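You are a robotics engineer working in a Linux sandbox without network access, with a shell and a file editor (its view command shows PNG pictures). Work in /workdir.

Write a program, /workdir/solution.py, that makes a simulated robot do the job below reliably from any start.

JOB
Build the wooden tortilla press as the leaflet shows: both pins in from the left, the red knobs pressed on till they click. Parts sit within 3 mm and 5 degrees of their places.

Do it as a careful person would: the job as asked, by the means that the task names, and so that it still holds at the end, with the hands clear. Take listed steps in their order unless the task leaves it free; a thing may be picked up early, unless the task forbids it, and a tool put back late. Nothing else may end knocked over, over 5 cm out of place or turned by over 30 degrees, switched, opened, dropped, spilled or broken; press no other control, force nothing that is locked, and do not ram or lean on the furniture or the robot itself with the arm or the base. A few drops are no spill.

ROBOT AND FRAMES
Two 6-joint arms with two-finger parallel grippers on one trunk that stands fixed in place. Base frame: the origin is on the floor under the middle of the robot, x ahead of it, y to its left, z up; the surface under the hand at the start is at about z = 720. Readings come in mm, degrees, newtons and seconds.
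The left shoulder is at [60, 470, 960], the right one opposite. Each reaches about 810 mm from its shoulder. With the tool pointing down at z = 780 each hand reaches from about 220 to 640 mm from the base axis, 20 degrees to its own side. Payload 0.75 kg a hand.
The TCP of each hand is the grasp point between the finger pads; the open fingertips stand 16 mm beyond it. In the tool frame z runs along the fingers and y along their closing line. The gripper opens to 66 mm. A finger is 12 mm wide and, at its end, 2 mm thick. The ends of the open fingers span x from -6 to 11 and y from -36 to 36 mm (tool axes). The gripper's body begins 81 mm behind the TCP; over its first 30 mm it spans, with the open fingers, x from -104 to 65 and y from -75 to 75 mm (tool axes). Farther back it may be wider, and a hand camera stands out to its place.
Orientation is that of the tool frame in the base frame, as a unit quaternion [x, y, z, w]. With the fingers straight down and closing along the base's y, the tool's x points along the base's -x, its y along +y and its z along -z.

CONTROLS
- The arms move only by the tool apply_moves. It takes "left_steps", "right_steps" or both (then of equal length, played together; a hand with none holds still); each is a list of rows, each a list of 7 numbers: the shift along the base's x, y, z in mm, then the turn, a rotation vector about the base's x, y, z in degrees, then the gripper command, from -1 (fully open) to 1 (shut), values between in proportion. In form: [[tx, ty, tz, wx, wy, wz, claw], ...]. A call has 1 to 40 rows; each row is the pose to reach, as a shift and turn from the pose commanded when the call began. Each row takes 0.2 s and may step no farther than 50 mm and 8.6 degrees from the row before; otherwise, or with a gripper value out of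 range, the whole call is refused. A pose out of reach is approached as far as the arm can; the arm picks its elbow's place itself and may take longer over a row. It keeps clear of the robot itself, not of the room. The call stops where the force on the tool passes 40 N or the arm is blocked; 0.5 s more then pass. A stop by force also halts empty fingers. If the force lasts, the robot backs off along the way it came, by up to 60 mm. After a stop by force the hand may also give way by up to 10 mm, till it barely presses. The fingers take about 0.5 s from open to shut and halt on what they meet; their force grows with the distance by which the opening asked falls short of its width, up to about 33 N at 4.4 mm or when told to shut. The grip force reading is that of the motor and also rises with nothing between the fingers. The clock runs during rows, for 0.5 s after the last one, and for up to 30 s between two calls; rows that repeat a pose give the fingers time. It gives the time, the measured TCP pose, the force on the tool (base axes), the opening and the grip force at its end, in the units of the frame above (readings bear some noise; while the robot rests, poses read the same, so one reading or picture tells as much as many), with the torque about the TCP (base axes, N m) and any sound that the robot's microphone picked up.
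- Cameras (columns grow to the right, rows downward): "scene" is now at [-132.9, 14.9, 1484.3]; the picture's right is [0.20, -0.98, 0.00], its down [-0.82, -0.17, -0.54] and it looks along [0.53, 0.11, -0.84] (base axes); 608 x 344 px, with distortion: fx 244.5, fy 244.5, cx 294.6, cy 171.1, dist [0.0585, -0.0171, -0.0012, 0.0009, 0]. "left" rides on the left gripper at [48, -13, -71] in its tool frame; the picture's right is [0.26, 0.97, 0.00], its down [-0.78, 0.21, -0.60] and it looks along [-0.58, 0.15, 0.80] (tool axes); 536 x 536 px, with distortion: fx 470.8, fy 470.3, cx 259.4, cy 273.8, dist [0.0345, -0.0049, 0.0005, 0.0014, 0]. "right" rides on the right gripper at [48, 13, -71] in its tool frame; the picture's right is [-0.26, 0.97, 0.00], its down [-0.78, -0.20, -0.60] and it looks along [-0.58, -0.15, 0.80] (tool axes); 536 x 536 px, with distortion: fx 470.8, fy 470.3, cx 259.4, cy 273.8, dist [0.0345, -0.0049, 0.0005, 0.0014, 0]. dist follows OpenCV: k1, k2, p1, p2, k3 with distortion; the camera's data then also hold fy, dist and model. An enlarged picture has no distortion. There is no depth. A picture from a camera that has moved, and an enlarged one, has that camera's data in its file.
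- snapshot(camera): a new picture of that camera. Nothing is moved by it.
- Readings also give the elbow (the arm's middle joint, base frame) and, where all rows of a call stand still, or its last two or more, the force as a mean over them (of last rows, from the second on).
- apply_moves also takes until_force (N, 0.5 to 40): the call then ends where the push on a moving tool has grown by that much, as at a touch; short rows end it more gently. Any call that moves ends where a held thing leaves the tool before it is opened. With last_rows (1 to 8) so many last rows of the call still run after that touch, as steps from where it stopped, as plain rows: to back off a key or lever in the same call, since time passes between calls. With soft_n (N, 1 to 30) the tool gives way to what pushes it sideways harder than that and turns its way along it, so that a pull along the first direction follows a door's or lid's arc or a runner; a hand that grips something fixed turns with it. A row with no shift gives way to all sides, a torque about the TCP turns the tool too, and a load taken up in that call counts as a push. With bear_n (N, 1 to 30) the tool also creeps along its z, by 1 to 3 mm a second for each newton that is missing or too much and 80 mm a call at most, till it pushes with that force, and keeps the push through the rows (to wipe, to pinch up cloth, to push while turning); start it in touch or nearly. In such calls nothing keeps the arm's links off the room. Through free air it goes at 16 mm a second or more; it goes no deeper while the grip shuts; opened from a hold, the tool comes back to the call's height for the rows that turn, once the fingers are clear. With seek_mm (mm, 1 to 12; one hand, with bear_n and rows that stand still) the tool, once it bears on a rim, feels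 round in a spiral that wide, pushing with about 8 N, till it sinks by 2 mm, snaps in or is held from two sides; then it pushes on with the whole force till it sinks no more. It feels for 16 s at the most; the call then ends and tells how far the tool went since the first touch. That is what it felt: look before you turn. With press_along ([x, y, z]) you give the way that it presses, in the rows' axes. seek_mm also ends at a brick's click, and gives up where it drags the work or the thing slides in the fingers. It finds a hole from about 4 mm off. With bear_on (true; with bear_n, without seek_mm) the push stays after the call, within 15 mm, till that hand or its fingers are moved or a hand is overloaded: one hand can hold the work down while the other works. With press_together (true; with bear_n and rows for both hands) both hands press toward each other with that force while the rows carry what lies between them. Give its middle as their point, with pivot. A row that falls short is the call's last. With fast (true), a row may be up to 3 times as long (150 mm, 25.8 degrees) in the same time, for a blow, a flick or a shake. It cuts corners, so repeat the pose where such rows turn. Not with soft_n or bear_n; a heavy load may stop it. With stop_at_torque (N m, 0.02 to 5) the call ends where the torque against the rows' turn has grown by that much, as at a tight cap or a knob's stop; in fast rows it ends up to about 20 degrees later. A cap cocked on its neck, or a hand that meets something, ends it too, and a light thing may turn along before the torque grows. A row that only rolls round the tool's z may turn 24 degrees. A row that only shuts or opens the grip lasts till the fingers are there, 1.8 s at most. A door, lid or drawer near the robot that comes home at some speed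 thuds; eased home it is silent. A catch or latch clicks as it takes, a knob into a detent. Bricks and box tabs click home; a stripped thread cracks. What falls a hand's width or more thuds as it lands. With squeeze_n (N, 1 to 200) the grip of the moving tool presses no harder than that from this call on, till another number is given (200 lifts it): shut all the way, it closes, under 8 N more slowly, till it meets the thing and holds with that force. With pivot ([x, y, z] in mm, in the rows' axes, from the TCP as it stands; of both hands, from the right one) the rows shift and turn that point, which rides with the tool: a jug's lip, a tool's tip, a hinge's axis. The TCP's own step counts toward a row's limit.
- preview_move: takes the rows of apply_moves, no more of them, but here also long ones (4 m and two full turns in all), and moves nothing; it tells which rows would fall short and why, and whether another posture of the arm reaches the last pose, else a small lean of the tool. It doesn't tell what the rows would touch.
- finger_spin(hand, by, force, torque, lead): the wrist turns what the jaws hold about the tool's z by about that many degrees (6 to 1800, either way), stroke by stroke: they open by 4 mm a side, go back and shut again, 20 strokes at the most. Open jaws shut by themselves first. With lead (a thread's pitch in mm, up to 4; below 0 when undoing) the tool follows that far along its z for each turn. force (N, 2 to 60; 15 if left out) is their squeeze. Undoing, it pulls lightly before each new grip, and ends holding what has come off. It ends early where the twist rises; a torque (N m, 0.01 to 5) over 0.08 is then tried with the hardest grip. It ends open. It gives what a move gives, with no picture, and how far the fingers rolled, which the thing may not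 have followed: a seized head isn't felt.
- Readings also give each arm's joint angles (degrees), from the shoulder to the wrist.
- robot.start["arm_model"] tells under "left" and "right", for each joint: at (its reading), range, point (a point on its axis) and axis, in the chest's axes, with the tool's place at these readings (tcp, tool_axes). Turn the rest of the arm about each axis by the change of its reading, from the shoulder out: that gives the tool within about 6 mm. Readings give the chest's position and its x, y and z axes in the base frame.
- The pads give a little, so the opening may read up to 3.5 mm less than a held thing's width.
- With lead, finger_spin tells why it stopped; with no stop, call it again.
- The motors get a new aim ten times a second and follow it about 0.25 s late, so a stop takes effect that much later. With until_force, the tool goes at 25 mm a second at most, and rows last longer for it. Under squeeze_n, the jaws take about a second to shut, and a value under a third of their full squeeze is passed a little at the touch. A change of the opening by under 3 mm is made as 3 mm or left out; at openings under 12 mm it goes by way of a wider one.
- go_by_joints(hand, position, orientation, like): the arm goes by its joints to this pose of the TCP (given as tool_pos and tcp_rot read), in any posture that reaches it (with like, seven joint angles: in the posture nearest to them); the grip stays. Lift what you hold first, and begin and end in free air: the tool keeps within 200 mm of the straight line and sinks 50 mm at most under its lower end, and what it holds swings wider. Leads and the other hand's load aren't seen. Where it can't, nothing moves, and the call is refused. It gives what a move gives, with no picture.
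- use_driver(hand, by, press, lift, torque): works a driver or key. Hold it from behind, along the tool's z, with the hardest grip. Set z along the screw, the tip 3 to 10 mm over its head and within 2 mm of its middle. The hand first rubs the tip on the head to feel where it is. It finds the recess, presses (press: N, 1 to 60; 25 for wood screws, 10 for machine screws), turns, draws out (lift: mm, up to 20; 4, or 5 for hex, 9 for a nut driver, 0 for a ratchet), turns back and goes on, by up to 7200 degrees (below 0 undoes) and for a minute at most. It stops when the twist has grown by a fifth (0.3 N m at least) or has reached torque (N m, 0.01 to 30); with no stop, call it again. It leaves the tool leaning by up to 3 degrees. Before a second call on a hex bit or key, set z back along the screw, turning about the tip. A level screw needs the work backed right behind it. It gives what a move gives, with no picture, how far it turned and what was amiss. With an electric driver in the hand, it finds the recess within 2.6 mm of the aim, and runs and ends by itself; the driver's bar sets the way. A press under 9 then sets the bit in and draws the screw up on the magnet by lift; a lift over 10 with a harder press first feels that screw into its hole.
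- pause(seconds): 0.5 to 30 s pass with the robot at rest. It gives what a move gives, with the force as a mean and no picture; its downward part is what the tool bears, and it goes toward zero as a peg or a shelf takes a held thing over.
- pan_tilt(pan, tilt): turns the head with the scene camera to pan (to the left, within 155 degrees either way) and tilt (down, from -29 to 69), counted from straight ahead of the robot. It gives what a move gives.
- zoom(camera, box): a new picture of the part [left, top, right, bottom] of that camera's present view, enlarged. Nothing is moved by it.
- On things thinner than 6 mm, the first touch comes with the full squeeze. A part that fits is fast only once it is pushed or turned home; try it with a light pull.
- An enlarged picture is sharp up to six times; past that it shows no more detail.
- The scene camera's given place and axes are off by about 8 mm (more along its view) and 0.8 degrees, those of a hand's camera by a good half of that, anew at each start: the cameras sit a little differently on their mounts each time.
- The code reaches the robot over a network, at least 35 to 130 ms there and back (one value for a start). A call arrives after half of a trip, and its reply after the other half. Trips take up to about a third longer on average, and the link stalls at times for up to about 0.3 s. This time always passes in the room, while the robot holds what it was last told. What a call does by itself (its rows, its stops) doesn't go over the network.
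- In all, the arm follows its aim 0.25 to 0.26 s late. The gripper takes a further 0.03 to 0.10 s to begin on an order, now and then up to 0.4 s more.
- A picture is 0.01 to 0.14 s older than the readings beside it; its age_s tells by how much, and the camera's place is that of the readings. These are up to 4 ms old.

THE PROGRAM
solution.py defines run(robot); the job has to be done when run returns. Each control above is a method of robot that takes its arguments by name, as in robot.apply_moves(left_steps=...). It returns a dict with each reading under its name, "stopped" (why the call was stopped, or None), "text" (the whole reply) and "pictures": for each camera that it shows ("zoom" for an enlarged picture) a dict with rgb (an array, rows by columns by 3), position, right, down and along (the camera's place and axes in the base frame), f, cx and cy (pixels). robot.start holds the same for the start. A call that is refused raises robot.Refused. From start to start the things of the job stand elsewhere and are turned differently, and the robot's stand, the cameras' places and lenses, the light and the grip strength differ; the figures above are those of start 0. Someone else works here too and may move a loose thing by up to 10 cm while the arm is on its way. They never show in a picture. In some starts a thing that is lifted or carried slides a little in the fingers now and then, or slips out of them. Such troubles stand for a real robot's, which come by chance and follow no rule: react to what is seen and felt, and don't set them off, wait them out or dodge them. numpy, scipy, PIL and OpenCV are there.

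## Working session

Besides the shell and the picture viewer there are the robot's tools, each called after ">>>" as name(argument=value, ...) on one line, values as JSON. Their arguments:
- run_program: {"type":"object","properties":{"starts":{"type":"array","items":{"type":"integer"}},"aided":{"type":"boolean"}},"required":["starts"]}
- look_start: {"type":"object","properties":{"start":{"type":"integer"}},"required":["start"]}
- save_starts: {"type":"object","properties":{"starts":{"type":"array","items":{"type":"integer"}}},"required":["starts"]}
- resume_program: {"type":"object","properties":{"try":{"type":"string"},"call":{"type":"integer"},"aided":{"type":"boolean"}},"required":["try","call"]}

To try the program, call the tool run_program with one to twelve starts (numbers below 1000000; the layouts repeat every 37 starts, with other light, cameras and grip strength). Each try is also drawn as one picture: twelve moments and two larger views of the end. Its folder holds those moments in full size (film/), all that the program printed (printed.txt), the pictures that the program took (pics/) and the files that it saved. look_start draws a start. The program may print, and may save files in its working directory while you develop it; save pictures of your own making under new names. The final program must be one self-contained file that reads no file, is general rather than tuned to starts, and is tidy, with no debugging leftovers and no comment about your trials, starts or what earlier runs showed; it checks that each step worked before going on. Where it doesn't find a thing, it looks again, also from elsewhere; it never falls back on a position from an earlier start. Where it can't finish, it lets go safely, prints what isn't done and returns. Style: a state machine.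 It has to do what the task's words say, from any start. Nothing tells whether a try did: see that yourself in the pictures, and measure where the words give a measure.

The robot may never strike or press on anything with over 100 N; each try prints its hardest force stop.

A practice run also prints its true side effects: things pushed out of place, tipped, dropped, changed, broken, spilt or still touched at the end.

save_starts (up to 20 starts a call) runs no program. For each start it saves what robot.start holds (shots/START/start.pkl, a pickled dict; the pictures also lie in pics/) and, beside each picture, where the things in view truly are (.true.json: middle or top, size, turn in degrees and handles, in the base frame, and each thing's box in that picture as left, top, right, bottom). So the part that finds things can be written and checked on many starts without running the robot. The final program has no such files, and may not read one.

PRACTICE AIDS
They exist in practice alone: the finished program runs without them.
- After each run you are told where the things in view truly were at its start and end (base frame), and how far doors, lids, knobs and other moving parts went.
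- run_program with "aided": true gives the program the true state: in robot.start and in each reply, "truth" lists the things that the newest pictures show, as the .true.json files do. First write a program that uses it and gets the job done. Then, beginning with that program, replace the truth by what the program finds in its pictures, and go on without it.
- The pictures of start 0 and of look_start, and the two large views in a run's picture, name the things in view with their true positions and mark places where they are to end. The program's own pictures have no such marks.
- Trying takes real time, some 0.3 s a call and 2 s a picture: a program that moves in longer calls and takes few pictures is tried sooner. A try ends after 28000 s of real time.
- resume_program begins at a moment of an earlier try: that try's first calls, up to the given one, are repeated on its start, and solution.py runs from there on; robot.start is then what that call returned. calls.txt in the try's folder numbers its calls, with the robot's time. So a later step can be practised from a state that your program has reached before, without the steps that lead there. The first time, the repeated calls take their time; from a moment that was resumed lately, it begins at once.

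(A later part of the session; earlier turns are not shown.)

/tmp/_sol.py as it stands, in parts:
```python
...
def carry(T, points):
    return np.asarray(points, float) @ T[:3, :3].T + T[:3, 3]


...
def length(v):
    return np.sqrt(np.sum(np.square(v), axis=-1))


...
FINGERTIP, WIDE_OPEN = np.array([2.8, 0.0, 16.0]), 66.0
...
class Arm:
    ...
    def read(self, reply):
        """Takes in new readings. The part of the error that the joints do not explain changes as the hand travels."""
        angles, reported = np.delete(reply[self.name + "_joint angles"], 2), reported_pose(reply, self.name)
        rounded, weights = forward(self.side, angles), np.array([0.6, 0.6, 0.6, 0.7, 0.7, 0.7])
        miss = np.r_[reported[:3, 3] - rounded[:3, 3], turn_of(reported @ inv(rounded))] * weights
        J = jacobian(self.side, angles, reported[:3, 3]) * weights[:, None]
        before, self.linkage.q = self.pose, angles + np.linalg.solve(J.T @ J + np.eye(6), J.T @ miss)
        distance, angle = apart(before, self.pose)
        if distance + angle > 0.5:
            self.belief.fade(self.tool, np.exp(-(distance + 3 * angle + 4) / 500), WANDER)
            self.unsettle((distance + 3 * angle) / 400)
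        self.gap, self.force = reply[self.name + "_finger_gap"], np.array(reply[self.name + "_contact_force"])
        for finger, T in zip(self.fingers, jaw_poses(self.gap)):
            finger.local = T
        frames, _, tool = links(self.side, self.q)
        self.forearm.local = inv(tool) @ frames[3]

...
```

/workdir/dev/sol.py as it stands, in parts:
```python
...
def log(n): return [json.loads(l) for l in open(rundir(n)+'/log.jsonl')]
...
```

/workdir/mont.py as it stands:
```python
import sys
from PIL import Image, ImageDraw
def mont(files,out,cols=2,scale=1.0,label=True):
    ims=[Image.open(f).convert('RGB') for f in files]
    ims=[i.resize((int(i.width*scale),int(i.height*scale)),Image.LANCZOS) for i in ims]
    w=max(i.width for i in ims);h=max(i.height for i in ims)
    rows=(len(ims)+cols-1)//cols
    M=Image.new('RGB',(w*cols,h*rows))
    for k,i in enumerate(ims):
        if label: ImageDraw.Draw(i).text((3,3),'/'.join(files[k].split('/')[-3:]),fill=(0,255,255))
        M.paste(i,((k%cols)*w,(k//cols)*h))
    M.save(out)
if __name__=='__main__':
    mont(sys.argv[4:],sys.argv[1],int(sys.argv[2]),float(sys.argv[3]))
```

```bash
cd /workdir; cat > dev/show.sh <<'EOF'
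#!/bin/bash
# show.sh RUN from to : condensed log
awk -v a=${2:-0} -v b=${3:-99999} '$1>=a && $1<=b' /workdir/runs/$(printf %03d $1)_*/dev.txt | grep -v "${4:- look 0\| look 1\|   base \[}" | sed 's/  */ /g; s/\[ /[/g' | cut -c1-${5:-190}
EOF
chmod +x dev/show.sh; dev/show.sh 18 15 330 | grep -v "settle\|travel"
```

```text
 15 24 ===== draw_base right hinge block 1 cpu 17
 29 54 press 2 calls l miss [0.6 -0.3 0.3] F [4.2 -3.2 4.4]
 30 55 grip l 0 -> 12.5
 32 59 STOP stopped in row 6 (left hand): the force on the tool passed its limit at 40 N (the readings are from after the stop); the commanded pose is now the mea
 33 60 press 3 calls l miss [0.2 -2.2 13. ] F [-5.2 4.3 5.6]
 34 61 STOP stopped in row 4 (left hand): the force on the tool passed its limit at 40 N (the readings are from after the stop); the commanded pose is now the mea
 37 66 press 2 calls l miss [-0.6 1.3 -8.9] F [9.4 -7.7 15.2]
 38 67 grip l 21.5 -> 21.6
 41 69 ===== draw_base right hinge block 2 cpu 19
 55 84 press 2 calls l miss [0.7 0.3 0.4] F [-18.2 17.7 4. ]
 56 86 grip l 0 -> 12.5
 58 89 press 2 calls l miss [0.1 0.9 1. ] F [13.5 -11.3 -13.7]
 61 100 press 2 calls l miss [0.7 2. -4.6] F [-7.7 11. 9.4]
 62 102 grip l 21.5 -> 22.0
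 65 104 ===== draw_base right hinge block 3 cpu 21
 65 104 ===== next_step right hinge block 1 cpu 21
 65 104 ===== pick right hinge block 1 cpu 21
 65 104 plan block [619.4 300.2 758.9] left cost 3.7+1.5 z [0.0, -0.5, -0.87] open 40 tip [0. -1.8 25. ]
 72 120 grip l 0 -> 31.2
 73 122 ===== mate right hinge block 1 cpu 25
 75 122 watch True nose [145.3 324.2 -2.3] ang 5.9 sd [0.5 0.3 0.8 0.3 0.3 0.3] F [1.9 -0.8 -7.9] gap 31.2
 78 128 watch True nose [1.8 0.5 39.4] ang 0.5 sd [0.3 0.2 0.3 0.3 0.2 0.3] F [3.7 -3.4 4.8] gap 31.2
 81 130 watch True nose [-0.4 0.6 18.3] ang 0.1 sd [0.2 0.2 0.2 0.3 0.2 0.2] F [-10.6 10.3 4. ] gap 31.2
 84 135 press 1 calls l miss [0.2 -0.9 3.6] F [-17.3 17.1 3.9]
 86 135 watch True nose [-0.4 0.4 4.5] ang 0.5 sd [0.2 0.3 0.2 0.3 0.3 0.3] F [-17.3 17.1 3.9] gap 31.2
 87 137 press 1 calls l miss [0.3 -0.4 -0.5] F [-16.5 16.2 6.3]
 89 137 watch True nose [-0.3 0.8 0.4] ang 0.9 sd [0.2 0.3 0.2 0.3 0.3 0.3] F [-16.5 16.2 6.3] gap 31.2
 90 139 grip l 46 -> 46.2
 93 141 released
 93 141 ===== next_step right hinge block 2 cpu 29
 93 141 placed right hinge block [99.9 -31.4 0.2] [-0. -0.1 -0.5] misfit [0.2 0.2 0.5]
 93 141 ===== pick left hinge block 1 cpu 29
 93 141 plan block [733. 248.3 749.3] left cost 4.3+1.9 z [0.71, -0.06, -0.7] open 46 tip [0. -1.1 26.9]
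 102 158 grip l 0 -> 31.2
 103 160 ===== mate left hinge block 1 cpu 32
 105 160 watch True nose [256.7 201.4 -16.4] ang 84.6 sd [0.8 0.6 0.9 0.4 0.5 0.5] F [24.5 -11.1 -10.2] gap 31.2
 108 166 watch True nose [1.9 -0.4 37.4] ang 0.9 sd [0.3 0.3 0.3 0.3 0.2 0.3] F [3.3 -1.2 5.6] gap 31.2
 114 172 watch True nose [0.8 0.1 19.4] ang 0.6 sd [0.2 0.2 0.2 0.3 0.2 0.3] F [15.9 -11.9 -9. ] gap 31.2
 117 177 press 1 calls l miss [0.3 -0.1 0.5] F [-12.5 5.9 6.2]
 119 177 watch True nose [-0.4 0.2 7.3] ang 0.1 sd [0.2 0.3 0.2 0.3 0.2 0.3] F [-12.5 5.9 6.2] gap 31.2
 120 179 press 1 calls l miss [-0.1 -0.2 -0.1] F [-13.6 10.3 8. ]
 122 179 watch True nose [0. 0.2 0.5] ang 0.3 sd [0.2 0.3 0.2 0.3 0.2 0.3] F [-13.6 10.3 8. ] gap 31.2
 123 181 grip l 46 -> 46.2
 126 183 released
 126 183 ===== next_step left hinge block 1 cpu 36
 126 183 placed left hinge block [100.4 31.3 0. ] [0.1 -0.4 -0.1] misfit [0. 0.5 0.4]
 126 183 ===== pick right lever post 1 cpu 36
 126 183 plan post [552.7 303.7 775.9] left cost 0.2+0.0 z [0.0, -0.0, -1.0] open 46 tip [0. -0. 41.]
 133 200 grip l 0 -> 30.8
 134 203 ===== mate right lever post 1 cpu 43
 136 203 watch True nose [279.4 320.1 9.4] ang 5.2 sd [0.5 0.3 0.5 0.2 0.3 0.2] F [0.6 0.3 -10. ] gap 30.8
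 139 209 watch True nose [-0.3 1.1 36.6] ang 0.4 sd [0.3 0.3 0.3 0.3 0.3 0.2] F [2.5 -4. 5.5] gap 30.8
 144 213 watch True nose [-0.5 -0.2 17.9] ang 0.3 sd [0.2 0.3 0.3 0.3 0.2 0.2] F [7.2 -22.1 -5.6] gap 30.8
 145 215 press 1 calls l miss [0. 0. 1.6] F [-6.6 14.1 2.3]
 147 215 watch True nose [-0. -0.3 6.7] ang 0.7 sd [0.3 0.4 0.4 0.3 0.3 0.2] F [-6.6 14.1 2.3] gap 30.8
 149 218 press 2 calls l miss [0.1 0.3 -0.8] F [-9.6 21.2 5.2]
 151 218 watch True nose [-0.2 -0.3 1. ] ang 1.0 sd [0.3 0.4 0.3 0.3 0.3 0.3] F [-9.6 21.2 5.2] gap 30.8
 152 220 grip l 46 -> 45.8
 155 223 released
 155 223 ===== next_step right lever post 1 cpu 45
 155 223 placed right lever post [-100.3 -27.4 1.2] [-0.4 0.3 -0. ] misfit [1.2 0.3 0.5]
 155 223 ===== pick left lever post 1 cpu 45
 155 223 plan post [493.7 263.4 776.1] left cost 0.3+0.0 z [0.0, -0.0, -1.0] open 46 tip [0. -0. 41.]
 162 238 grip l 0 -> 30.8
 163 240 ===== mate left lever post 1 cpu 50
 165 240 watch True nose [220.8 225.2 15. ] ang 21.5 sd [0.3 0.3 0.4 0.2 0.2 0.2] F [-1.4 0. -9.4] gap 30.8
 168 245 watch True nose [-0.5 0.6 33.6] ang 0.3 sd [0.2 0.3 0.3 0.3 0.2 0.2] F [1.1 -1.8 4.4] gap 30.8
 172 248 watch True nose [0.1 1. 17.9] ang 0.4 sd [0.2 0.3 0.3 0.3 0.2 0.2] F [-5.6 10.8 2.6] gap 30.8
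 174 251 press 1 calls l miss [0.3 -0.3 -0.2] F [1.2 -3.6 5.5]
 176 251 watch True nose [-0.1 0.6 8.6] ang 0.7 sd [0.3 0.4 0.3 0.3 0.2 0.2] F [1.2 -3.6 5.5] gap 30.8
 180 257 press 4 calls l miss [0. 0.2 -1.3] F [-8.2 15. 9.2]
 182 257 watch True nose [-0.2 -0.1 1.3] ang 1.1 sd [0.3 0.4 0.3 0.3 0.2 0.2] F [-8.2 15. 9.2] gap 30.8
 183 259 grip l 46 -> 45.8
 186 261 released
 186 261 ===== next_step left lever post 1 cpu 53
 186 261 placed left lever post [-99.9 27.3 0.2] [-0.3 0.1 -0.3] misfit [0.2 0.3 0.4]
 186 261 ===== pick lid 1 cpu 53
 186 261 plan lid [587.3 -320.5 750.8] right cost 0.1+1.9 z [0.26, -0.0, -0.97] open 54 tip [-10.6 0. 27.6]
 196 282 grip r 0 -> 39.8
 197 284 ===== mate lid 1 cpu 54
 199 284 watch True nose [180.1 -335.6 -24.3] ang 5.9 sd [0.5 0.4 0.7 0.1 0.1 0.1] F [0. -0.6 -14.3] gap 39.8
 202 290 watch True nose [12. 0.5 95. ] ang 0.9 sd [0.5 0.5 1. 0.2 0.4 0.2] F [2.2 4.1 3.3] gap 39.8
 207 294 watch True nose [-0.4 -0.8 48.3] ang 0.8 sd [0.5 0.3 0.5 0.2 0.2 0.1] F [3.2 6.6 -11.9] gap 39.8
 209 298 press 1 calls r miss [0.7 1.2 3.8] F [-0.2 0.1 3. ]
 211 298 watch True nose [0. -1.2 29.5] ang 1.0 sd [0.7 0.2 0.3 0.2 0.2 0.3] F [-0.2 0.1 3. ] gap 39.8
 212 300 press 1 calls r miss [0.4 1.7 4.1] F [0.4 2.8 2. ]
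 214 300 watch True nose [-1.3 -0.4 15.8] ang 1.3 sd [0.6 0.2 0.3 0.2 0.2 0.3] F [0.4 2.8 2. ] gap 39.8
 215 302 press 1 calls r miss [0.9 -0.5 0.5] F [1.5 0.9 7.1]
 217 302 watch True nose [-1.8 -0.1 1.1] ang 0.5 sd [0.5 0.2 0.3 0.2 0.2 0.1] F [1.5 0.9 7.1] gap 39.8
 218 304 grip r 54 -> 53.9
 221 306 released
 221 306 ===== next_step lid 1 cpu 58
 221 306 placed lid [14.7 -0.9 0.3] [-0.2 -0.3 0.3] misfit [0.7 1.3 0.5]
 221 306 ===== next_step lid 2 cpu 58
 221 306 placed left lever post [-99.9 27.3 0.2] [-0.2 0.1 -0.1] misfit [0.2 0.2 0.3]
 221 306 ===== pick lid 2 cpu 58
 221 306 plan lid [392. 7.6 781.8] right cost 0.5+1.9 z [0.35, 0.01, -0.94] open 54 tip [-10.6 0. 27.6]
 231 318 grip r 0 -> 39.8
 232 320 ===== mate lid 2 cpu 59
 234 320 watch True nose [-1.3 -4.2 31.1] ang 1.0 sd [0.4 0.2 0.3 0.2 0.2 0.1] F [-0.3 -0.4 -13.4] gap 39.8
 237 327 watch True nose [12.1 -1.7 96.3] ang 0.3 sd [0.4 0.4 0.5 0.2 0.2 0.1] F [1. 3.6 3.9] gap 39.8
 240 330 watch True nose [-0.9 -0.5 49.8] ang 0.3 sd [0.4 0.2 0.4 0.2 0.2 0.1] F [1.4 3.3 3.1] gap 39.8
 246 338 press 1 calls r miss [0.9 -0.2 1.7] F [1.2 3.3 3.2]
 248 338 watch True nose [-1.1 0.1 31.7] ang 1.0 sd [0.9 0.3 0.4 0.2 0.3 0.3] F [1.2 3.3 3.2] gap 39.8
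 249 340 press 1 calls r miss [1.1 -1. -0.1] F [0.3 3.2 4.3]
 251 340 watch True nose [0.2 1.4 26.9] ang 3.6 sd [0.9 0.4 0.4 0.2 0.3 0.4] F [0.3 3.2 4.3] gap 39.8
 253 343 press 1 calls r miss [2. -0.3 0.8] F [-13.3 -20.7 0.9]
 255 343 watch True nose [0.3 -0.4 26.1] ang 4.4 sd [0.7 0.2 0.3 0.2 0.3 0.4] F [-13.3 -20.7 0.9] gap 39.8
 258 354 press 1 calls r miss [0.8 0.6 3. ] F [-15.6 -25.7 -1.2]
 260 354 watch True nose [-0.2 -0.3 25.1] ang 5.3 sd [0.6 0.2 0.3 0.2 0.3 0.4] F [-15.6 -25.7 -1.2] gap 39.8
 263 364 press 1 calls r miss [-0.4 2.2 4.2] F [0.7 -1.2 -10.5]
 265 364 watch True nose [-1.3 -0.4 17.1] ang 1.7 sd [0.5 0.2 0.3 0.2 0.3 0.2] F [0.7 -1.2 -10.5] gap 39.8
 269 370 press 4 calls r miss [0.2 -0. -0.7] F [-12.9 -19.4 5.5]
 271 370 watch True nose [-1.1 0.6 0.2] ang 1.1 sd [0.4 0.2 0.3 0.2 0.2 0.2] F [-12.9 -19.4 5.5] gap 39.8
 272 372 grip r 54 -> 53.9
 275 374 released
 275 374 ===== next_step lid 3 cpu 64
 275 374 placed lid [15.4 -0.3 -0.3] [-0.3 -0.2 0.4] misfit [0.1 0.7 0.6]
 275 374 ===== pick hinge pin 1 cpu 64
 275 374 plan pin [547.9 192.8 743.2] left cost 0.4+0.6 z [-0.0, -0.26, -0.97] open 36 tip [0. 5.9 -7.7]
 285 409 grip l 0 -> 20.2
 286 411 ===== mate hinge pin 1 cpu 78
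 288 411 watch True nose [77.6 180.9 -15.3] ang 1.3 sd [0.5 0.4 0.7 0.4 0.7 0.2] F [-1.9 0.7 -8.9] gap 20.2
 292 415 watch True nose [-1.6 124.8 -3.6] ang 1.0 sd [0.3 0.2 0.6 0.3 0.7 0.2] F [-1.9 1.1 2.7] gap 20.2
 296 418 watch True nose [-0.1 103. -1.2] ang 1.0 sd [0.2 0.2 0.4 0.3 0.7 0.2] F [4.9 -1.8 -7.9] gap 20.2
 304 429 press 1 calls l miss [0.4 1.3 0.3] F [-16.8 11.4 2. ]
 306 429 watch True nose [-1.7 81.4 -0.5] ang 0.2 sd [0.3 0.3 0.6 0.3 0.7 0.2] F [-16.8 11.4 2. ] gap 20.2
 307 432 press 1 calls l miss [0.7 0.3 1.4] F [-18.7 12.6 2. ]
 309 432 watch True nose [-1.2 58.2 0.7] ang 0.9 sd [0.3 0.2 0.5 0.3 0.8 0.2] F [-18.7 12.6 2. ] gap 20.2
 310 436 press 1 calls l miss [0.5 0.4 -0.1] F [-20. 17.3 3. ]
 312 436 watch True nose [-0.3 19.1 0.5] ang 0.7 sd [0.5 0.3 0.9 0.5 0.8 0.3] F [-20. 17.3 3. ] gap 20.5
 313 438 press 1 calls l miss [-0.2 -0.7 -0.3] F [-22.4 20.4 5.3]
 315 438 watch True nose [0.4 0.8 0.6] ang 0.9 sd [0.5 0.3 0.7 0.4 0.8 0.3] F [-22.4 20.4 5.3] gap 20.5
 316 440 grip l 36 -> 36.3
 319 442 released
 319 442 ===== next_step hinge pin 1 cpu 83
 319 442 placed hinge pin [99.1 43.7 28. ] [0.1 15.8 0.1] misfit [1.2 0.9 0.2]
 319 442 ===== pick hinge knob 1 cpu 83
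 319 442 plan knob [548.4 -125.8 740.5] right cost 2.9+1.9 z [0.0, 0.48, -0.88] open 36 tip [0. -9.2 1.3]
 330 482 grip r 0 -> 20.7
```

```bash
cd /workdir; dev/show.sh 18 330 600 "xxxx" 210 | sed 's/lid [0-9.]* lever.*finger/.../' | head -120
```

```text
 330 482 grip r 0 -> 20.7
 331 484 ===== mate hinge knob 1 cpu 102
 333 484 look 0333_067 board 0.92 base 1.00 ... 0.70 | l 0.0/0.0 r 0.7/0.3 cpu 0.3
 333 484 base [-209.9 -3.5 29. ] [0. -5.2 2. ] ends [[-326.8, -7.5, -9.7], [-87.9, 0.7, 12.0]]
 333 484 watch True nose [68.9 -84.7 -18.5] ang 2.1 sd [0.3 0.2 0.4 0.8 0.7 0.5] F [8.3 5.3 -9.8] gap 20.7
 334 491 travel l [469.9 76.5 832.2] miss 5.6 0.7 q [27. 41. 91. 77. 51. -26.]
 337 491 look 0337_068 board 0.91 base 0.99 ... 0.25 | l 1.7/0.4 r 0.1/0.2 cpu 1
 337 491 base [-209.9 -3.3 28.9] [0. -5.2 2. ] ends [[-326.8, -7.4, -9.7], [-87.9, 0.8, 11.8]]
 338 494 settle l 0 calls miss [-0.6 -1.4 -0.3] ang 0.3 F [-10.6 5.6 7.5]
 341 494 look 0341_069 board 0.89 base 1.00 ... 0.23 | l 0.2/0.1 r 0.1/0.1 cpu 1
 341 494 base [-209.8 -3.4 28.9] [0. -5.2 2. ] ends [[-326.8, -7.4, -9.8], [-87.9, 0.8, 11.8]]
 342 497 press 1 calls l miss [1.5 0.1 0.2] F [-13.3 8.4 6.7]
 344 499 press 2 calls l miss [0.4 -0.4 1.3] F [-1.3 2.9 -2. ]
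 347 499 look 0347_070 board 0.90 base 0.86 ... 0.23 | l 0.2/0.0 r 0.2/0.1 cpu 1
 347 499 base [-209.7 -3.6 28.8] [0.1 -5.2 1.9] ends [[-326.7, -7.5, -9.9], [-87.8, 0.5, 11.7]]
 348 502 travel r [477.9 -74.4 794. ] miss 3.7 0.6 q [36. 41. 83. 34. 40. 101.]
 349 504 settle r 1 calls miss [-1.9 0.1 -1.9] ang 0.7 F [-3.5 -2.7 3.5]
 352 504 look 0352_071 board 0.91 base 0.41 ... 0.26 | l 0.2/0.0 r 0.4/0.3 cpu 0.9
 352 504 look 0352_072 board 0.83 base 0.47 lid 0.67 lever 0.61 knob 0.71 knob 1.00 block 0.21 block 0.38 pin 0.21 | l 0.3/0.0 r 0.8/0.4 cpu 1.3
 352 504 look 0352_073 board 0.88 base 0.29 lid 0.63 lever 0.60 knob 0.62 knob 1.00 block 0.29 block 0.44 pin 0.23 | l 0.1/0.1 r 1.2/0.2 cpu 1.6
 352 504 look 0352_074 board 0.89 base 0.42 lid 0.53 lever 0.63 knob 0.72 block 0.54 block 0.17 pin 0.24 | l 0.2/0.1 r 0.7/0.2 cpu 1.9
 352 504 look 0352_075 board 0.86 base 0.38 lid 0.31 lever 0.59 knob 0.58 knob 1.00 block 0.25 block 0.52 pin 0.26 | l 0.2/0.1 r 2.6/0.8 cpu 1.1
 352 504 ! look_at_base the base is not to be seen
 352 504 ! watch the base is not to be seen
 352 504 TROUBLE the base is not to be seen
 354 515 ===== next_step hinge knob 1 cpu 116
 354 515 placed hinge pin [99. 42.7 28. ] [-0.2 15.9 0.1] misfit [0.2 0.9 0.2]
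 354 515 ===== mate hinge knob 2 cpu 116
 355 520 travel l [326.5 469.2 979.6] miss 5.8 1.1 q [0. -16. 119. -1. 77. 3.]
 357 520 look 0357_076 board 0.94 base 0.83 ... 0.69 | l 0.1/0.0 r 0.8/0.2 cpu 0.4
 357 520 base [-209.6 -3.8 28.7] [0.1 -5.2 1.9] ends [[-326.5, -7.7, -10.1], [-87.7, 0.3, 11.7]]
 357 520 watch True nose [-0.7 -34.3 -0.5] ang 0.4 sd [0.2 0.2 0.3 0.5 0.7 0.3] F [-10.4 -8.1 2.8] gap 20.7
 358 528 travel l [469.8 75.6 832.6] miss 5.2 0.8 q [28. 41. 91. 78. 51. -26.]
 361 528 look 0361_077 board 0.90 base 0.85 ... 0.19 | l 1.4/0.3 r 0.3/0.1 cpu 1
 361 528 base [-209.8 -4.1 28.7] [0. -5.2 1.8] ends [[-326.7, -7.9, -10.1], [-87.8, -0.3, 11.7]]
 366 536 settle l 4 calls miss [-0.3 -0.4 0.9] ang 0.7 F [4.9 -2. -7.4]
 369 536 look 0369_078 board 0.87 base 0.77 ... 0.22 | l 0.8/0.1 r 0.1/0.1 cpu 1
 369 536 base [-209.7 -4.1 28.7] [-0. -5.2 1.8] ends [[-326.6, -7.9, -10.1], [-87.7, -0.4, 11.7]]
 371 539 press 2 calls l miss [-0.4 0.2 -0.8] F [-9.5 5.4 0.8]
 372 540 travel r [478. -76.3 790.7] miss 1.0 0.7 q [35. 41. 83. 35. 39. 99.]
 372 540 settle r 0 calls miss [-0.2 -0.7 -0.7] ang 0.7 F [17.1 12.8 -8.1]
 375 540 look 0375_079 board 0.92 base 0.98 ... 0.29 | l 0.3/0.1 r 0.2/0.1 cpu 0.9
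 375 540 base [-209.6 -4.2 28.7] [-0. -5.2 1.8] ends [[-326.5, -7.9, -10.1], [-87.6, -0.5, 11.7]]
 375 540 watch True nose [0.3 -34.2 0.4] ang 0.6 sd [0.1 0.1 0.2 0.4 0.7 0.2] F [17.1 12.8 -8.1] gap 20.7
 376 543 settle r 1 calls miss [-0.3 0.6 -0.3] ang 0.4 F [-15.3 -12.6 3.4]
 379 543 look 0379_080 board 0.92 base 1.00 ... 0.25 | l 0.2/0.0 r 0.5/0.1 cpu 0.6
 379 543 base [-209.6 -4.3 28.6] [-0. -5.2 1.8] ends [[-326.5, -7.9, -10.2], [-87.6, -0.6, 11.7]]
 379 543 watch True nose [0.4 -17.9 0.4] ang 0.4 sd [0.1 0.1 0.2 0.4 0.7 0.2] F [-15.3 -12.6 3.4] gap 20.7
 381 546 settle r 2 calls miss [0.4 -0.2 0.1] ang 0.4 F [10.5 7.5 -1.4]
 382 548 press 1 calls r miss [1.4 -0.7 0.6] F [-13.8 -12.7 3.5]
 385 548 look 0385_081 board 0.95 base 0.33 ... 0.30 | l 0.1/0.0 r 0.5/0.0 cpu 0
 385 548 look 0385_082 board 0.87 base 0.26 lid 0.36 lever 0.67 knob 0.33 knob 0.92 block 0.28 block 0.30 pin 0.22 | l 0.1/0.0 r 1.1/0.1 cpu 1.5
 385 548 look 0385_083 board 0.88 base 0.21 lid 0.18 lever 0.68 knob 0.60 knob 0.92 block 0.21 block 0.44 pin 0.23 | l 0.0/0.0 r 0.3/0.1 cpu 1.5
 385 548 look 0385_084 board 0.86 base 0.25 lid 0.22 lever 0.69 knob 0.67 knob 0.96 block 0.31 block 0.30 pin 0.32 | l 0.2/0.0 r 0.8/0.1 cpu 1.7
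 385 548 look 0385_085 board 0.80 base 0.16 lid 0.19 lever 0.68 knob 0.59 knob 0.92 block 0.22 block 0.40 pin 0.23 | l 0.0/0.0 r 0.0/0.0 cpu 2.2
 385 548 ! look_at_base the base is not to be seen
 385 548 ! watch the base is not to be seen
 385 548 TROUBLE the base is not to be seen
 387 561 ===== next_step hinge knob 2 cpu 132
 387 561 placed hinge pin [99. 43. 28.] [0. 15.8 0.2] misfit [0.5 0.8 0.2]
 387 561 ===== mate hinge knob 3 cpu 132
 388 566 travel l [327.1 468.9 980.1] miss 6.2 1.4 q [0. -16. 119. -1. 77. 2.]
 390 566 look 0390_086 board 0.93 base 1.00 ... 0.65 | l 0.0/0.0 r 0.4/0.1 cpu 0.3
 390 566 base [-209.8 -4.6 28.6] [-0. -5.3 1.7] ends [[-326.7, -8.0, -10.2], [-87.8, -1.0, 11.7]]
 390 566 watch True nose [0.1 -34.6 0.9] ang 0.4 sd [0.2 0.2 0.3 0.6 0.7 0.3] F [12.8 9.2 -6.5] gap 20.7
 391 573 travel l [470.4 74.1 834.4] miss 3.2 0.2 q [28. 41. 91. 78. 51. -26.]
 394 573 look 0394_087 board 0.92 base 0.94 ... 0.17 | l 1.5/0.2 r 0.2/0.1 cpu 1.0
 394 573 base [-209.9 -4.6 28.6] [-0.1 -5.2 1.6] ends [[-326.8, -8.0, -10.2], [-87.9, -1.2, 11.7]]
 395 576 settle l 0 calls miss [-0.3 -1.8 0.5] ang 0.2 F [-9. 5.7 6.8]
 398 576 look 0398_088 board 0.92 base 0.95 ... 0.25 | l 0.2/0.1 r 0.2/0.1 cpu 0
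 398 576 base [-209.8 -4.6 28.6] [-0.1 -5.2 1.6] ends [[-326.8, -8.0, -10.2], [-87.8, -1.2, 11.6]]
 400 580 press 2 calls l miss [0.5 0.3 2. ] F [-2.8 2.1 -3. ]
 401 581 travel r [476.1 -77.1 789.2] miss 1.1 0.2 q [35. 41. 84. 36. 39. 99.]
 401 581 settle r 0 calls miss [0.9 -0.7 0.3] ang 0.2 F [-2.4 -3.1 3.7]
 404 581 look 0404_089 board 0.92 base 0.94 ... 0.24 | l 0.2/0.1 r 0.3/0.1 cpu 1.0
 404 581 base [-209.8 -4.6 28.6] [-0.1 -5.2 1.6] ends [[-326.7, -8.0, -10.3], [-87.8, -1.3, 11.6]]
 404 581 watch True nose [-1. -34.1 -0.5] ang 0.0 sd [0.1 0.1 0.2 0.4 0.7 0.2] F [-2.4 -3.1 3.7] gap 20.7
 406 585 settle r 2 calls miss [0.7 -0.4 0.7] ang 0.5 F [13.7 10.7 -8.9]
 409 585 look 0409_090 board 0.94 base 0.93 ... 0.28 | l 0.1/0.0 r 0.6/0.1 cpu 0
 409 585 base [-209.8 -4.6 28.6] [-0.1 -5.2 1.6] ends [[-326.7, -8.0, -10.2], [-87.8, -1.3, 11.6]]
 409 585 watch True nose [-0.5 -16.9 -0.5] ang 0.3 sd [0.1 0.1 0.2 0.4 0.7 0.2] F [13.7 10.7 -8.9] gap 20.7
 412 589 settle r 3 calls miss [-0.3 -1. -0.5] ang 0.4 F [-14.3 -10.4 4.2]
 413 591 press 1 calls r miss [-0. -1.6 0.4] F [-16.1 -12.2 2.5]
 416 591 look 0416_091 board 0.95 base 0.67 ... 0.32 | l 0.1/0.0 r 0.1/0.0 cpu 0
 416 591 base [-209.8 -4.9 28.6] [0.1 -5.2 1.5] ends [[-326.7, -7.8, -10.3], [-87.8, -1.8, 11.6]]
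 416 591 watch True nose [0.3 -4.7 -0.3] ang 0.4 sd [0.2 0.2 0.2 0.7 0.7 0.3] F [-16.1 -12.2 2.5] gap 20.7
 420 596 SOUND heard: snap
 426 605 grip r 36 -> 36.3
 430 607 look 0430_092 board 0.94 base 0.70 ... 0.18 | l 0.4/0.1 r 0.5/0.1 cpu 1.0
 430 607 base [-209.4 -4.1 28.6] [0.1 -5.2 1.3] ends [[-326.4, -6.8, -10.1], [-87.4, -1.3, 11.5]]
 430 607 released
 430 607 ===== next_step hinge knob 3 cpu 140
 430 607 placed hinge knob [100.6 -42. 30.8] [-0.7 178.6 5.1] misfit [-1. 3. 3.3]
 430 607 ===== push_home hinge knob 1 cpu 140
 431 614 travel r [327.3 -472.4 980.2] miss 6.7 1.4 q [-0. -17. 120. -0. 76. 2.]
 432 617 travel l [473. 73.7 837.9] miss 0.9 0.4 q [27. 41. 91. 79. 51. -27.]
 434 617 look 0434_093 board 0.94 base 0.72 ... 0.17 | l 0.3/0.1 r 0.0/0.0 cpu 0.7
 434 617 base [-209.6 -4.1 28.6] [0. -5.2 1.4] ends [[-326.5, -7.1, -10.3], [-87.6, -1.1, 11.6]]
 437 622 settle l 2 calls miss [-0. -0.2 0.1] ang 0.3 F [-6.8 4.5 -1. ]
 439 622 look 0439_094 board 0.92 base 0.94 ... 0.25 | l 0.5/0.1 r 0.1/0.0 cpu 0.4
 439 622 base [-209.5 -4.1 28.5] [0. -5.3 1.4] ends [[-326.4, -7.0, -10.4], [-87.5, -1.2, 11.7]]
 441 625 press 2 calls l miss [-0.1 -0.7 0. ] F [-5. 4.8 -1.8]
 442 632 travel r [474.7 -61.8 832.5] miss 6.5 1.6 q [28. 42. 88. 77. 50. -25.]
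 445 632 look 0445_095 board 0.93 base 0.77 ... 0.18 | l 0.4/0.0 r 2.7/0.8 cpu 0.9
 445 632 base [-209.3 -4.5 28.6] [0.1 -5.3 1.2] ends [[-326.2, -7.0, -10.5], [-87.3, -2.0, 11.8]]
 453 644 settle r 7 calls miss [-0.7 -0.3 -0.5] ang 0.6 F [0.4 1.1 4.6]
 456 644 look 0456_096 board 0.93 base 0.83 ... 0.18 | l 0.4/0.1 r 0.5/0.1 cpu 0.9
 456 644 base [-209.2 -4.8 28.6] [0.1 -5.3 1. ] ends [[-326.1, -6.8, -10.5], [-87.1, -2.7, 11.9]]
 458 648 press 2 calls r miss [1.7 1.4 5.5] F [15.1 5.9 -9.9]
 465 655 STOP stopped in row 2 (right hand): the force on the tool passed its limit at 40 N (the readings are from after the stop); the commanded pose is now the me
 473 663 look 0473_097 board 0.96 base 0.65 ... 0.49 | l 0.5/0.0 r 0.7/0.1 cpu 1.1
 473 663 base [-209.5 -4.5 28.5] [0.1 -5.3 1. ] ends [[-326.4, -6.6, -10.4], [-87.4, -2.3, 11.7]]
 473 663 ===== next_step hinge knob 4 cpu 149
 473 663 placed hinge knob [99.6 -43.2 29. ] [2.5 178.1 4.6] misfit [0.2 1. 3.3]
 473 663 ===== push_home hinge knob 2 cpu 149
 474 669 travel r [325. -469.5 978.2] miss 5.0 1.5 q [0. -17. 121. 1. 75. 1.]
 475 672 travel l [471.4 72.5 834.8] miss 2.3 0.4 q [28. 41. 91. 79. 51. -26.]
 477 672 look 0477_098 board 0.96 base 0.67 ... 0.17 | l 0.3/0.1 r 0.1/0.0 cpu 0.8
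 477 672 base [-209.6 -4.7 28.5] [0.1 -5.3 1.1] ends [[-326.5, -6.9, -10.5], [-87.5, -2.3, 11.8]]
 478 676 settle l 0 calls miss [0.1 -0.2 -0.4] ang 0.3 F [-11.6 7.9 6.9]
```

View /workdir/runs/018_start1/film.png

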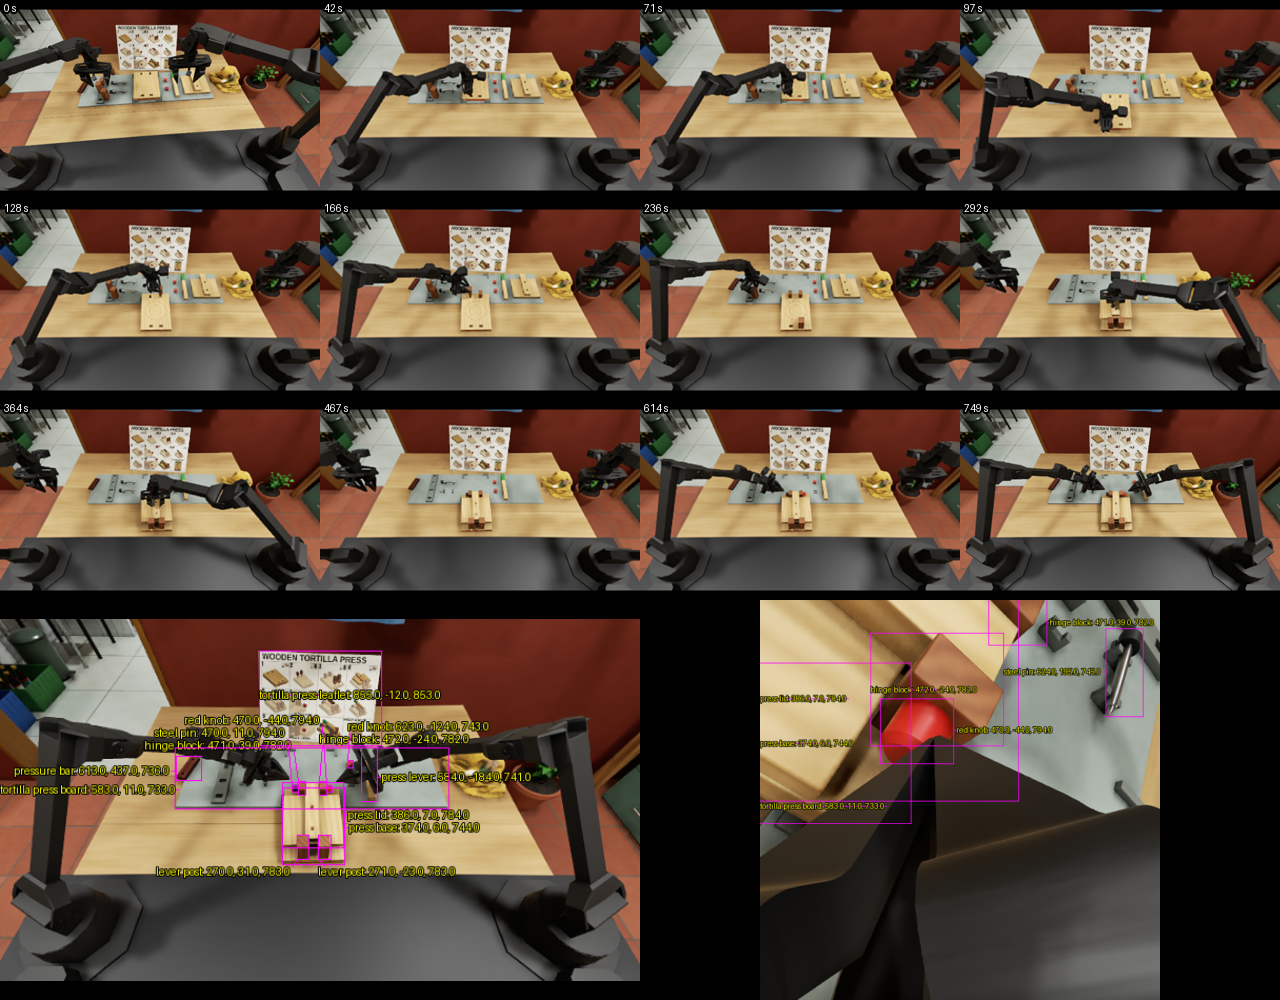

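```bash
cd /workdir; python3 mont.py m.png 1 0.85 runs/018_start1/ov/0352_071.jpg runs/018_start1/ov/0385_081.jpg runs/018_start1/ov/0416_091.jpg
```

```text
(no output)
```

View /workdir/m.png

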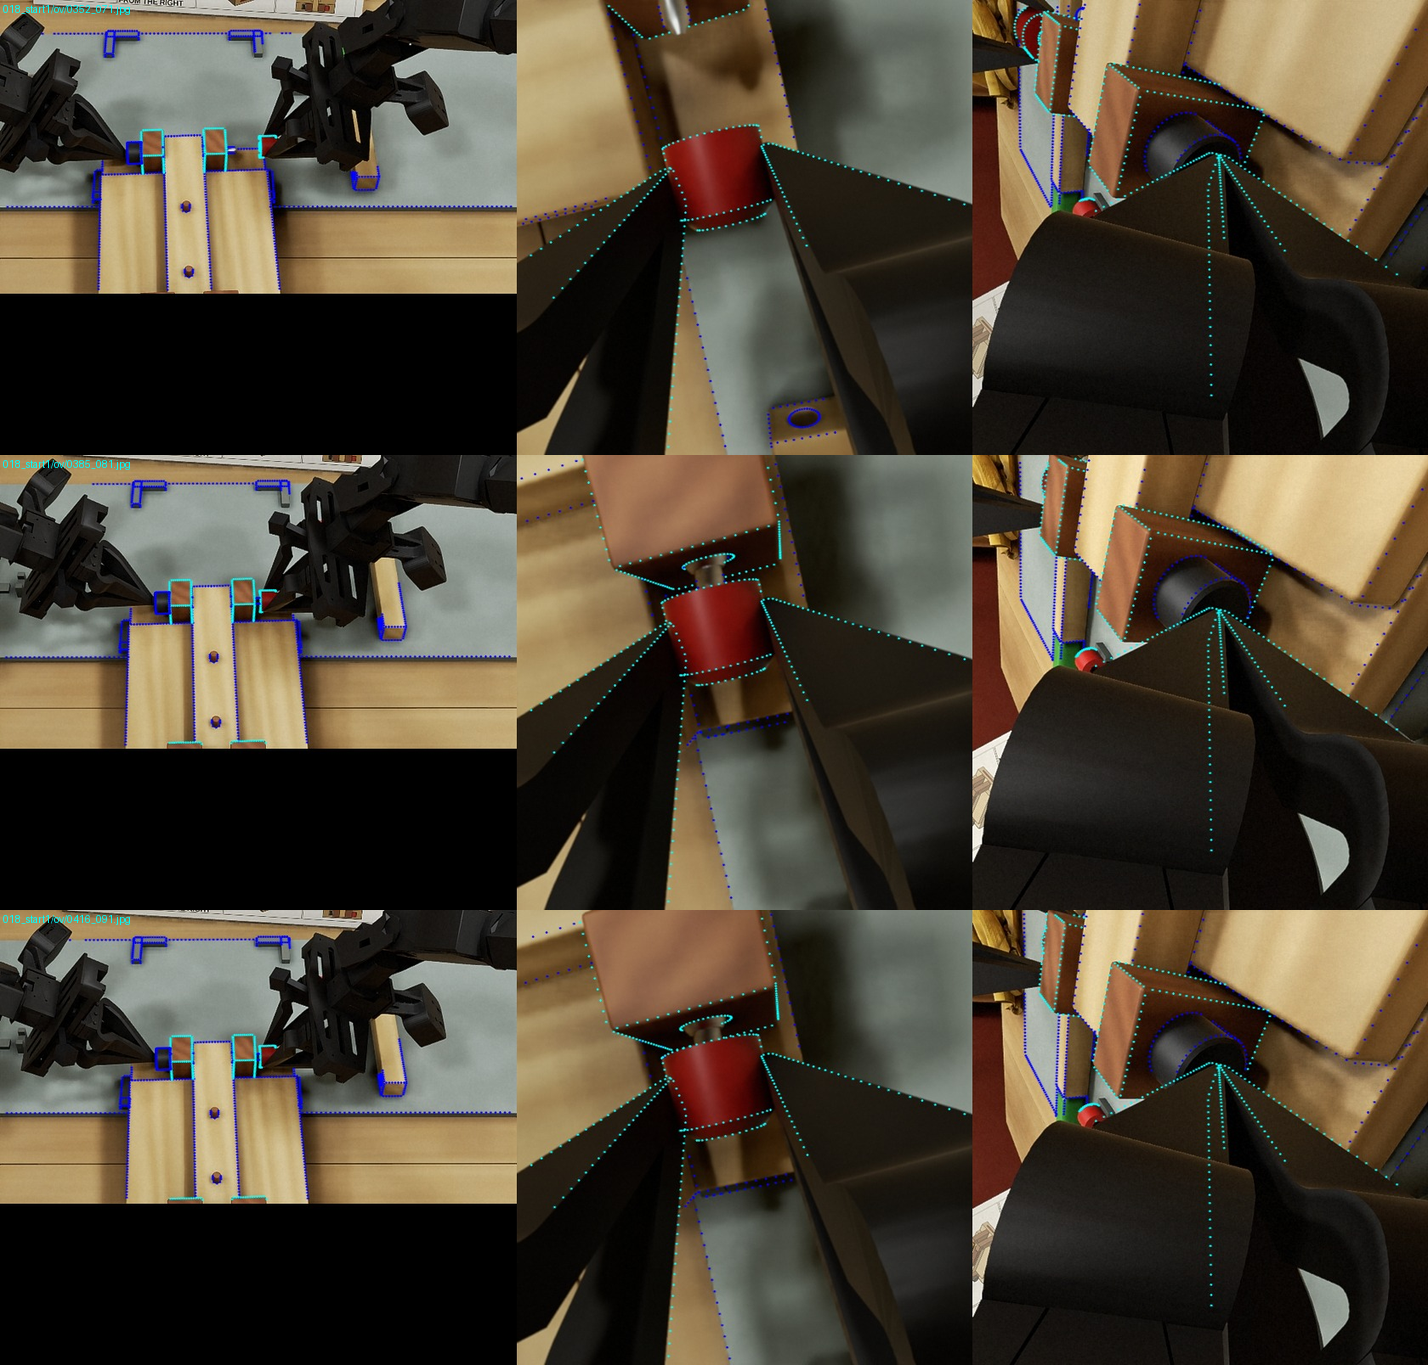

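```bash
cd /workdir/dev; cat > lg.py <<'EOF'
from sol import *
n,a,b=map(int,sys.argv[1:4])
for d in log(n):
    if a<=d['n']<=b and 't' in d:
        out='%d %s %.0f'%(d['n'],d['name'][:5],d['t'])
        for s in (sys.argv[4:] or ['left','right']):
            A=d['arms'][s]; T=np.array(A['true'])
            out+=' | %s %s gap %.1f F %s |%.0f| q3 %.0f'%(s[0],carry(T,FINGERTIP).round(1),d[s+'_finger_gap'],np.array(d[s+'_contact_force']).round(0),length(np.array(d[s+'_contact_force'])),A['q'][2])
            if len(sys.argv)>4: out+=' cmd-q %s'%(np.array(A['cmd'])-A['q']).round(1)
        print(out.replace('. ',' ').replace('  ',' '),'STOP' if d['stopped'] else '')
EOF
python3 lg.py 18 412 428; python3 lg.py 18 29 37 left; python3 lg.py 18 55 62 left; python3 lg.py 18 457 468
```

```text
412 apply 589 | l [473.2 66.2 792.1] gap 0.0 F [ 1 1 -4.] |4| q3 89 | r [476.7 -59.1 789.9] gap 20.7 F [-14 -10  4.] |18| q3 81 
413 apply 591 | l [473.1 66 792.3] gap 0.0 F [ 0 1 -3.] |3| q3 89 | r [476.2 -48.5 789 ] gap 20.7 F [-16 -12  2.] |20| q3 79 
417 apply 593 | l [474.1 67.3 792.3] gap 0.0 F [-6 8 2.] |11| q3 89 | r [476.1 -44.1 788.9] gap 20.7 F [-16 -18  4.] |25| q3 78 
418 apply 594 | l [474.5 67.3 792.4] gap 0.0 F [-14 19  7.] |25| q3 89 | r [476.5 -43.9 789.1] gap 20.7 F [ -5 -14 -2.] |15| q3 78 
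419 apply 595 | l [475.2 67.1 792.8] gap 0.0 F [ 1 15 5.] |16| q3 89 | r [476.8 -44.1 789.4] gap 20.7 F [11 -5 -8.] |15| q3 78 
420 apply 596 | l [474.7 66.8 793.2] gap 0.0 F [ 3 16 -4.] |17| q3 89 | r [476.8 -43.1 790 ] gap 20.7 F [ 11 -12 -8.] |18| q3 78 
421 apply 598 | l [474.5 67.1 793.3] gap 0.0 F [ 1 23 -3.] |23| q3 89 | r [477.3 -42.9 790.6] gap 20.7 F [ -2 -24 -10.] |26| q3 78 
422 apply 599 | l [474.6 66.6 794.4] gap 0.0 F [-0 28 -5.] |28| q3 89 | r [478.1 -42.5 791.4] gap 20.5 F [ 10 -21 -9.] |25| q3 78 
423 apply 600 | l [474.7 65.8 796.2] gap 0.0 F [-0 30 -5.] |30| q3 88 | r [478.3 -39.4 793.6] gap 20.2 F [ 9 -23 -10.] |27| q3 78 
424 apply 601 | l [475.3 66.2 796.4] gap 0.0 F [ 2 -1 2.] |3| q3 88 | r [478.5 -39.3 794 ] gap 20.2 F [ 1 0 -1.] |1| q3 78 
425 apply 604 | l [469.6 75 825.8] gap 0.0 F [13 -8 -9.] |18| q3 91 | r [478.3 -39.2 793.9] gap 20.2 F [-0 1 -2.] |2| q3 78 
426 apply 605 | l [469.4 75.2 826 ] gap 0.0 F [13 -9 -9.] |18| q3 91 | r [478.6 -38.7 794.5] gap 36.3 F [ 1 1 -1.] |2| q3 78 
427 apply 607 | l [469.2 75.2 826.6] gap 0.0 F [ 12 -8 -10.] |18| q3 91 | r [476 -57.2 824.8] gap 36.3 F [16 13 -8.] |22| q3 82 
29 apply 54 | l [470.6 34.7 747.9] gap 21.8 F [ 4 -3 4.] |7| q3 51 cmd-q [ 0.1 -0.3 -0  0  0  0 ] 
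30 apply 55 | l [470.6 35.1 747.9] gap 12.5 F [-13 13 -0.] |18| q3 51 cmd-q [ 0 -1.7 0.1 0.1 -0.3 0 ] 
31 apply 57 | l [469.6 36.6 753.6] gap 12.5 F [ 10 -9 -22.] |25| q3 50 cmd-q [ 0.1 -4.2 -0.9 -0  1.3 -0.2] 
32 apply 59 | l [469.7 36.5 754.7] gap 12.5 F [-20 19 -3.] |28| q3 50 cmd-q [ 0.2 -5.2 -0.1 0.2 0.1 -0.2] STOP
33 go_by 60 | l [469.7 36.7 753.6] gap 12.5 F [-5 4 6.] |9| q3 50 cmd-q [ 0.2 -5.3 -0.2 0.2 0.2 -0.1] 
34 apply 61 | l [469.4 36.9 753.5] gap 12.5 F [-20 19 -2.] |27| q3 51 cmd-q [ 19.1 -25.9 45.9  1.5 -24.9 14.5] STOP
35 go_by 62 | l [469.4 36.7 752.5] gap 12.5 F [-5 5 6.] |10| q3 51 cmd-q [ 19.1 -25.9 45.8  1.4 -24.7 14.6] 
36 apply 64 | l [469.8 35.4 748.3] gap 12.5 F [-26 23  9.] |36| q3 50 cmd-q [-0.1 -0.2 -0.3 0.1 -0.7 0.1] 
37 apply 66 | l [470  35.4 748.2] gap 12.5 F [ 9 -8 15.] |19| q3 51 cmd-q [-0  0  0.9 0 -1.4 0 ] 
55 apply 84 | l [468.8 35.3 747.9] gap 21.6 F [-18 18  4.] |26| q3 52 cmd-q [-0.1 -0.5 -0.2 0.1 -0.4 0.1] 
56 apply 86 | l [469.1 35.3 747.8] gap 12.5 F [ 19 -16 -2.] |25| q3 52 cmd-q [-0 -1.8 -0.2 0.1 -0.1 0 ] 
57 apply 88 | l [467.9 35.8 761.9] gap 12.5 F [ -2  2 -14.] |14| q3 49 cmd-q [ 0.1 -4 -0.9 -0  0.1 -0.2] 
58 apply 89 | l [468.9 33 766.1] gap 12.8 F [ 14 -11 -14.] |22| q3 49 cmd-q [ 0.1 -4.7 -0.6 0.1 -0.6 -0.4] 
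59 apply 97 | l [262.5 34.1 760.7] gap 12.5 F [ 11 -16 -9.] |21| q3 97 cmd-q [ 0.5 -2.9 0.4 0.9 -0.4 -0.7] 
60 apply 99 | l [261.8 32.2 744.4] gap 13.0 F [-7 13 6.] |16| q3 97 cmd-q [-0.1 -0.3 -0.3 0.2 -0.7 -0.1] 
61 apply 100 | l [261.8 32.1 744.5] gap 13.0 F [-8 11 9.] |16| q3 97 cmd-q [-0.3 0.2 -0.5 0 -0.2 -0 ] 
62 apply 102 | l [262.2 32.2 744 ] gap 22.0 F [ 4 -9 -5.] |11| q3 97 cmd-q [ 0 -1.9 -0.1 -0 -0.1 0.2] 
457 apply 646 | l [474.4 65.8 794.5] gap 0.0 F [-3 2 -2.] |4| q3 89 | r [475.8 -57.3 791.9] gap 0.0 F [-15 -8  7.] |18| q3 86 
458 apply 648 | l [474.4 65.8 794.6] gap 0.0 F [-2 4 -1.] |4| q3 89 | r [475 -57 787.7] gap 0.0 F [ 15  6 -10.] |19| q3 87 
459 apply 649 | l [473.7 65.5 795.1] gap 0.0 F [-5 4 -1.] |6| q3 89 | r [473.2 -57.3 786.6] gap 0.0 F [12 6 -9.] |16| q3 87 
460 apply 650 | l [475  65.1 795.8] gap 0.0 F [-10 14  6.] |18| q3 88 | r [472.1 -57 787.3] gap 0.0 F [ -5 -10 -6.] |12| q3 87 
461 apply 651 | l [474.3 65.2 796.3] gap 0.0 F [ 7  8 -10.] |15| q3 88 | r [472.4 -56.5 787.8] gap 0.0 F [-15 -19  7.] |25| q3 86 
462 apply 652 | l [473.9 65.3 796.6] gap 0.0 F [-1 20 5.] |20| q3 88 | r [472.2 -56.6 787.8] gap 0.0 F [-17 -25  6.] |31| q3 85 
463 apply 653 | l [474  65.4 796.4] gap 0.0 F [-4 26 5.] |27| q3 88 | r [473.7 -56.4 788.5] gap 0.0 F [ 5 -19  2.] |20| q3 86 
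464 apply 654 | l [473.3 65.3 796.6] gap 0.0 F [-16 34  7.] |38| q3 88 | r [471.3 -56.4 788.1] gap 0.0 F [-17 -33  6.] |38| q3 86 
465 apply 655 | l [474.9 66.5 797.6] gap 0.0 F [-3 4 2.] |5| q3 88 | r [472.2 -57.1 790.2] gap 0.0 F [ 8 4 -0.] |9| q3 85 STOP
466 go_by 656 | l [474.9 66.4 797.7] gap 0.0 F [-4 2 1.] |4| q3 88 | r [471.5 -57.7 787.2] gap 0.0 F [0 1 4.] |4| q3 85 
467 go_by 657 | l [474.3 67 794.7] gap 0.0 F [0 0 4.] |4| q3 88 | r [471.3 -57.8 786.8] gap 0.0 F [0 1 4.] |4| q3 85 
468 apply 658 | l [473.9 67.1 793.8] gap 0.0 F [ 1 -0 -2.] |2| q3 88 | r [469.8 -58.6 785.3] gap 0.0 F [10 6 -5.] |12| q3 85 
```

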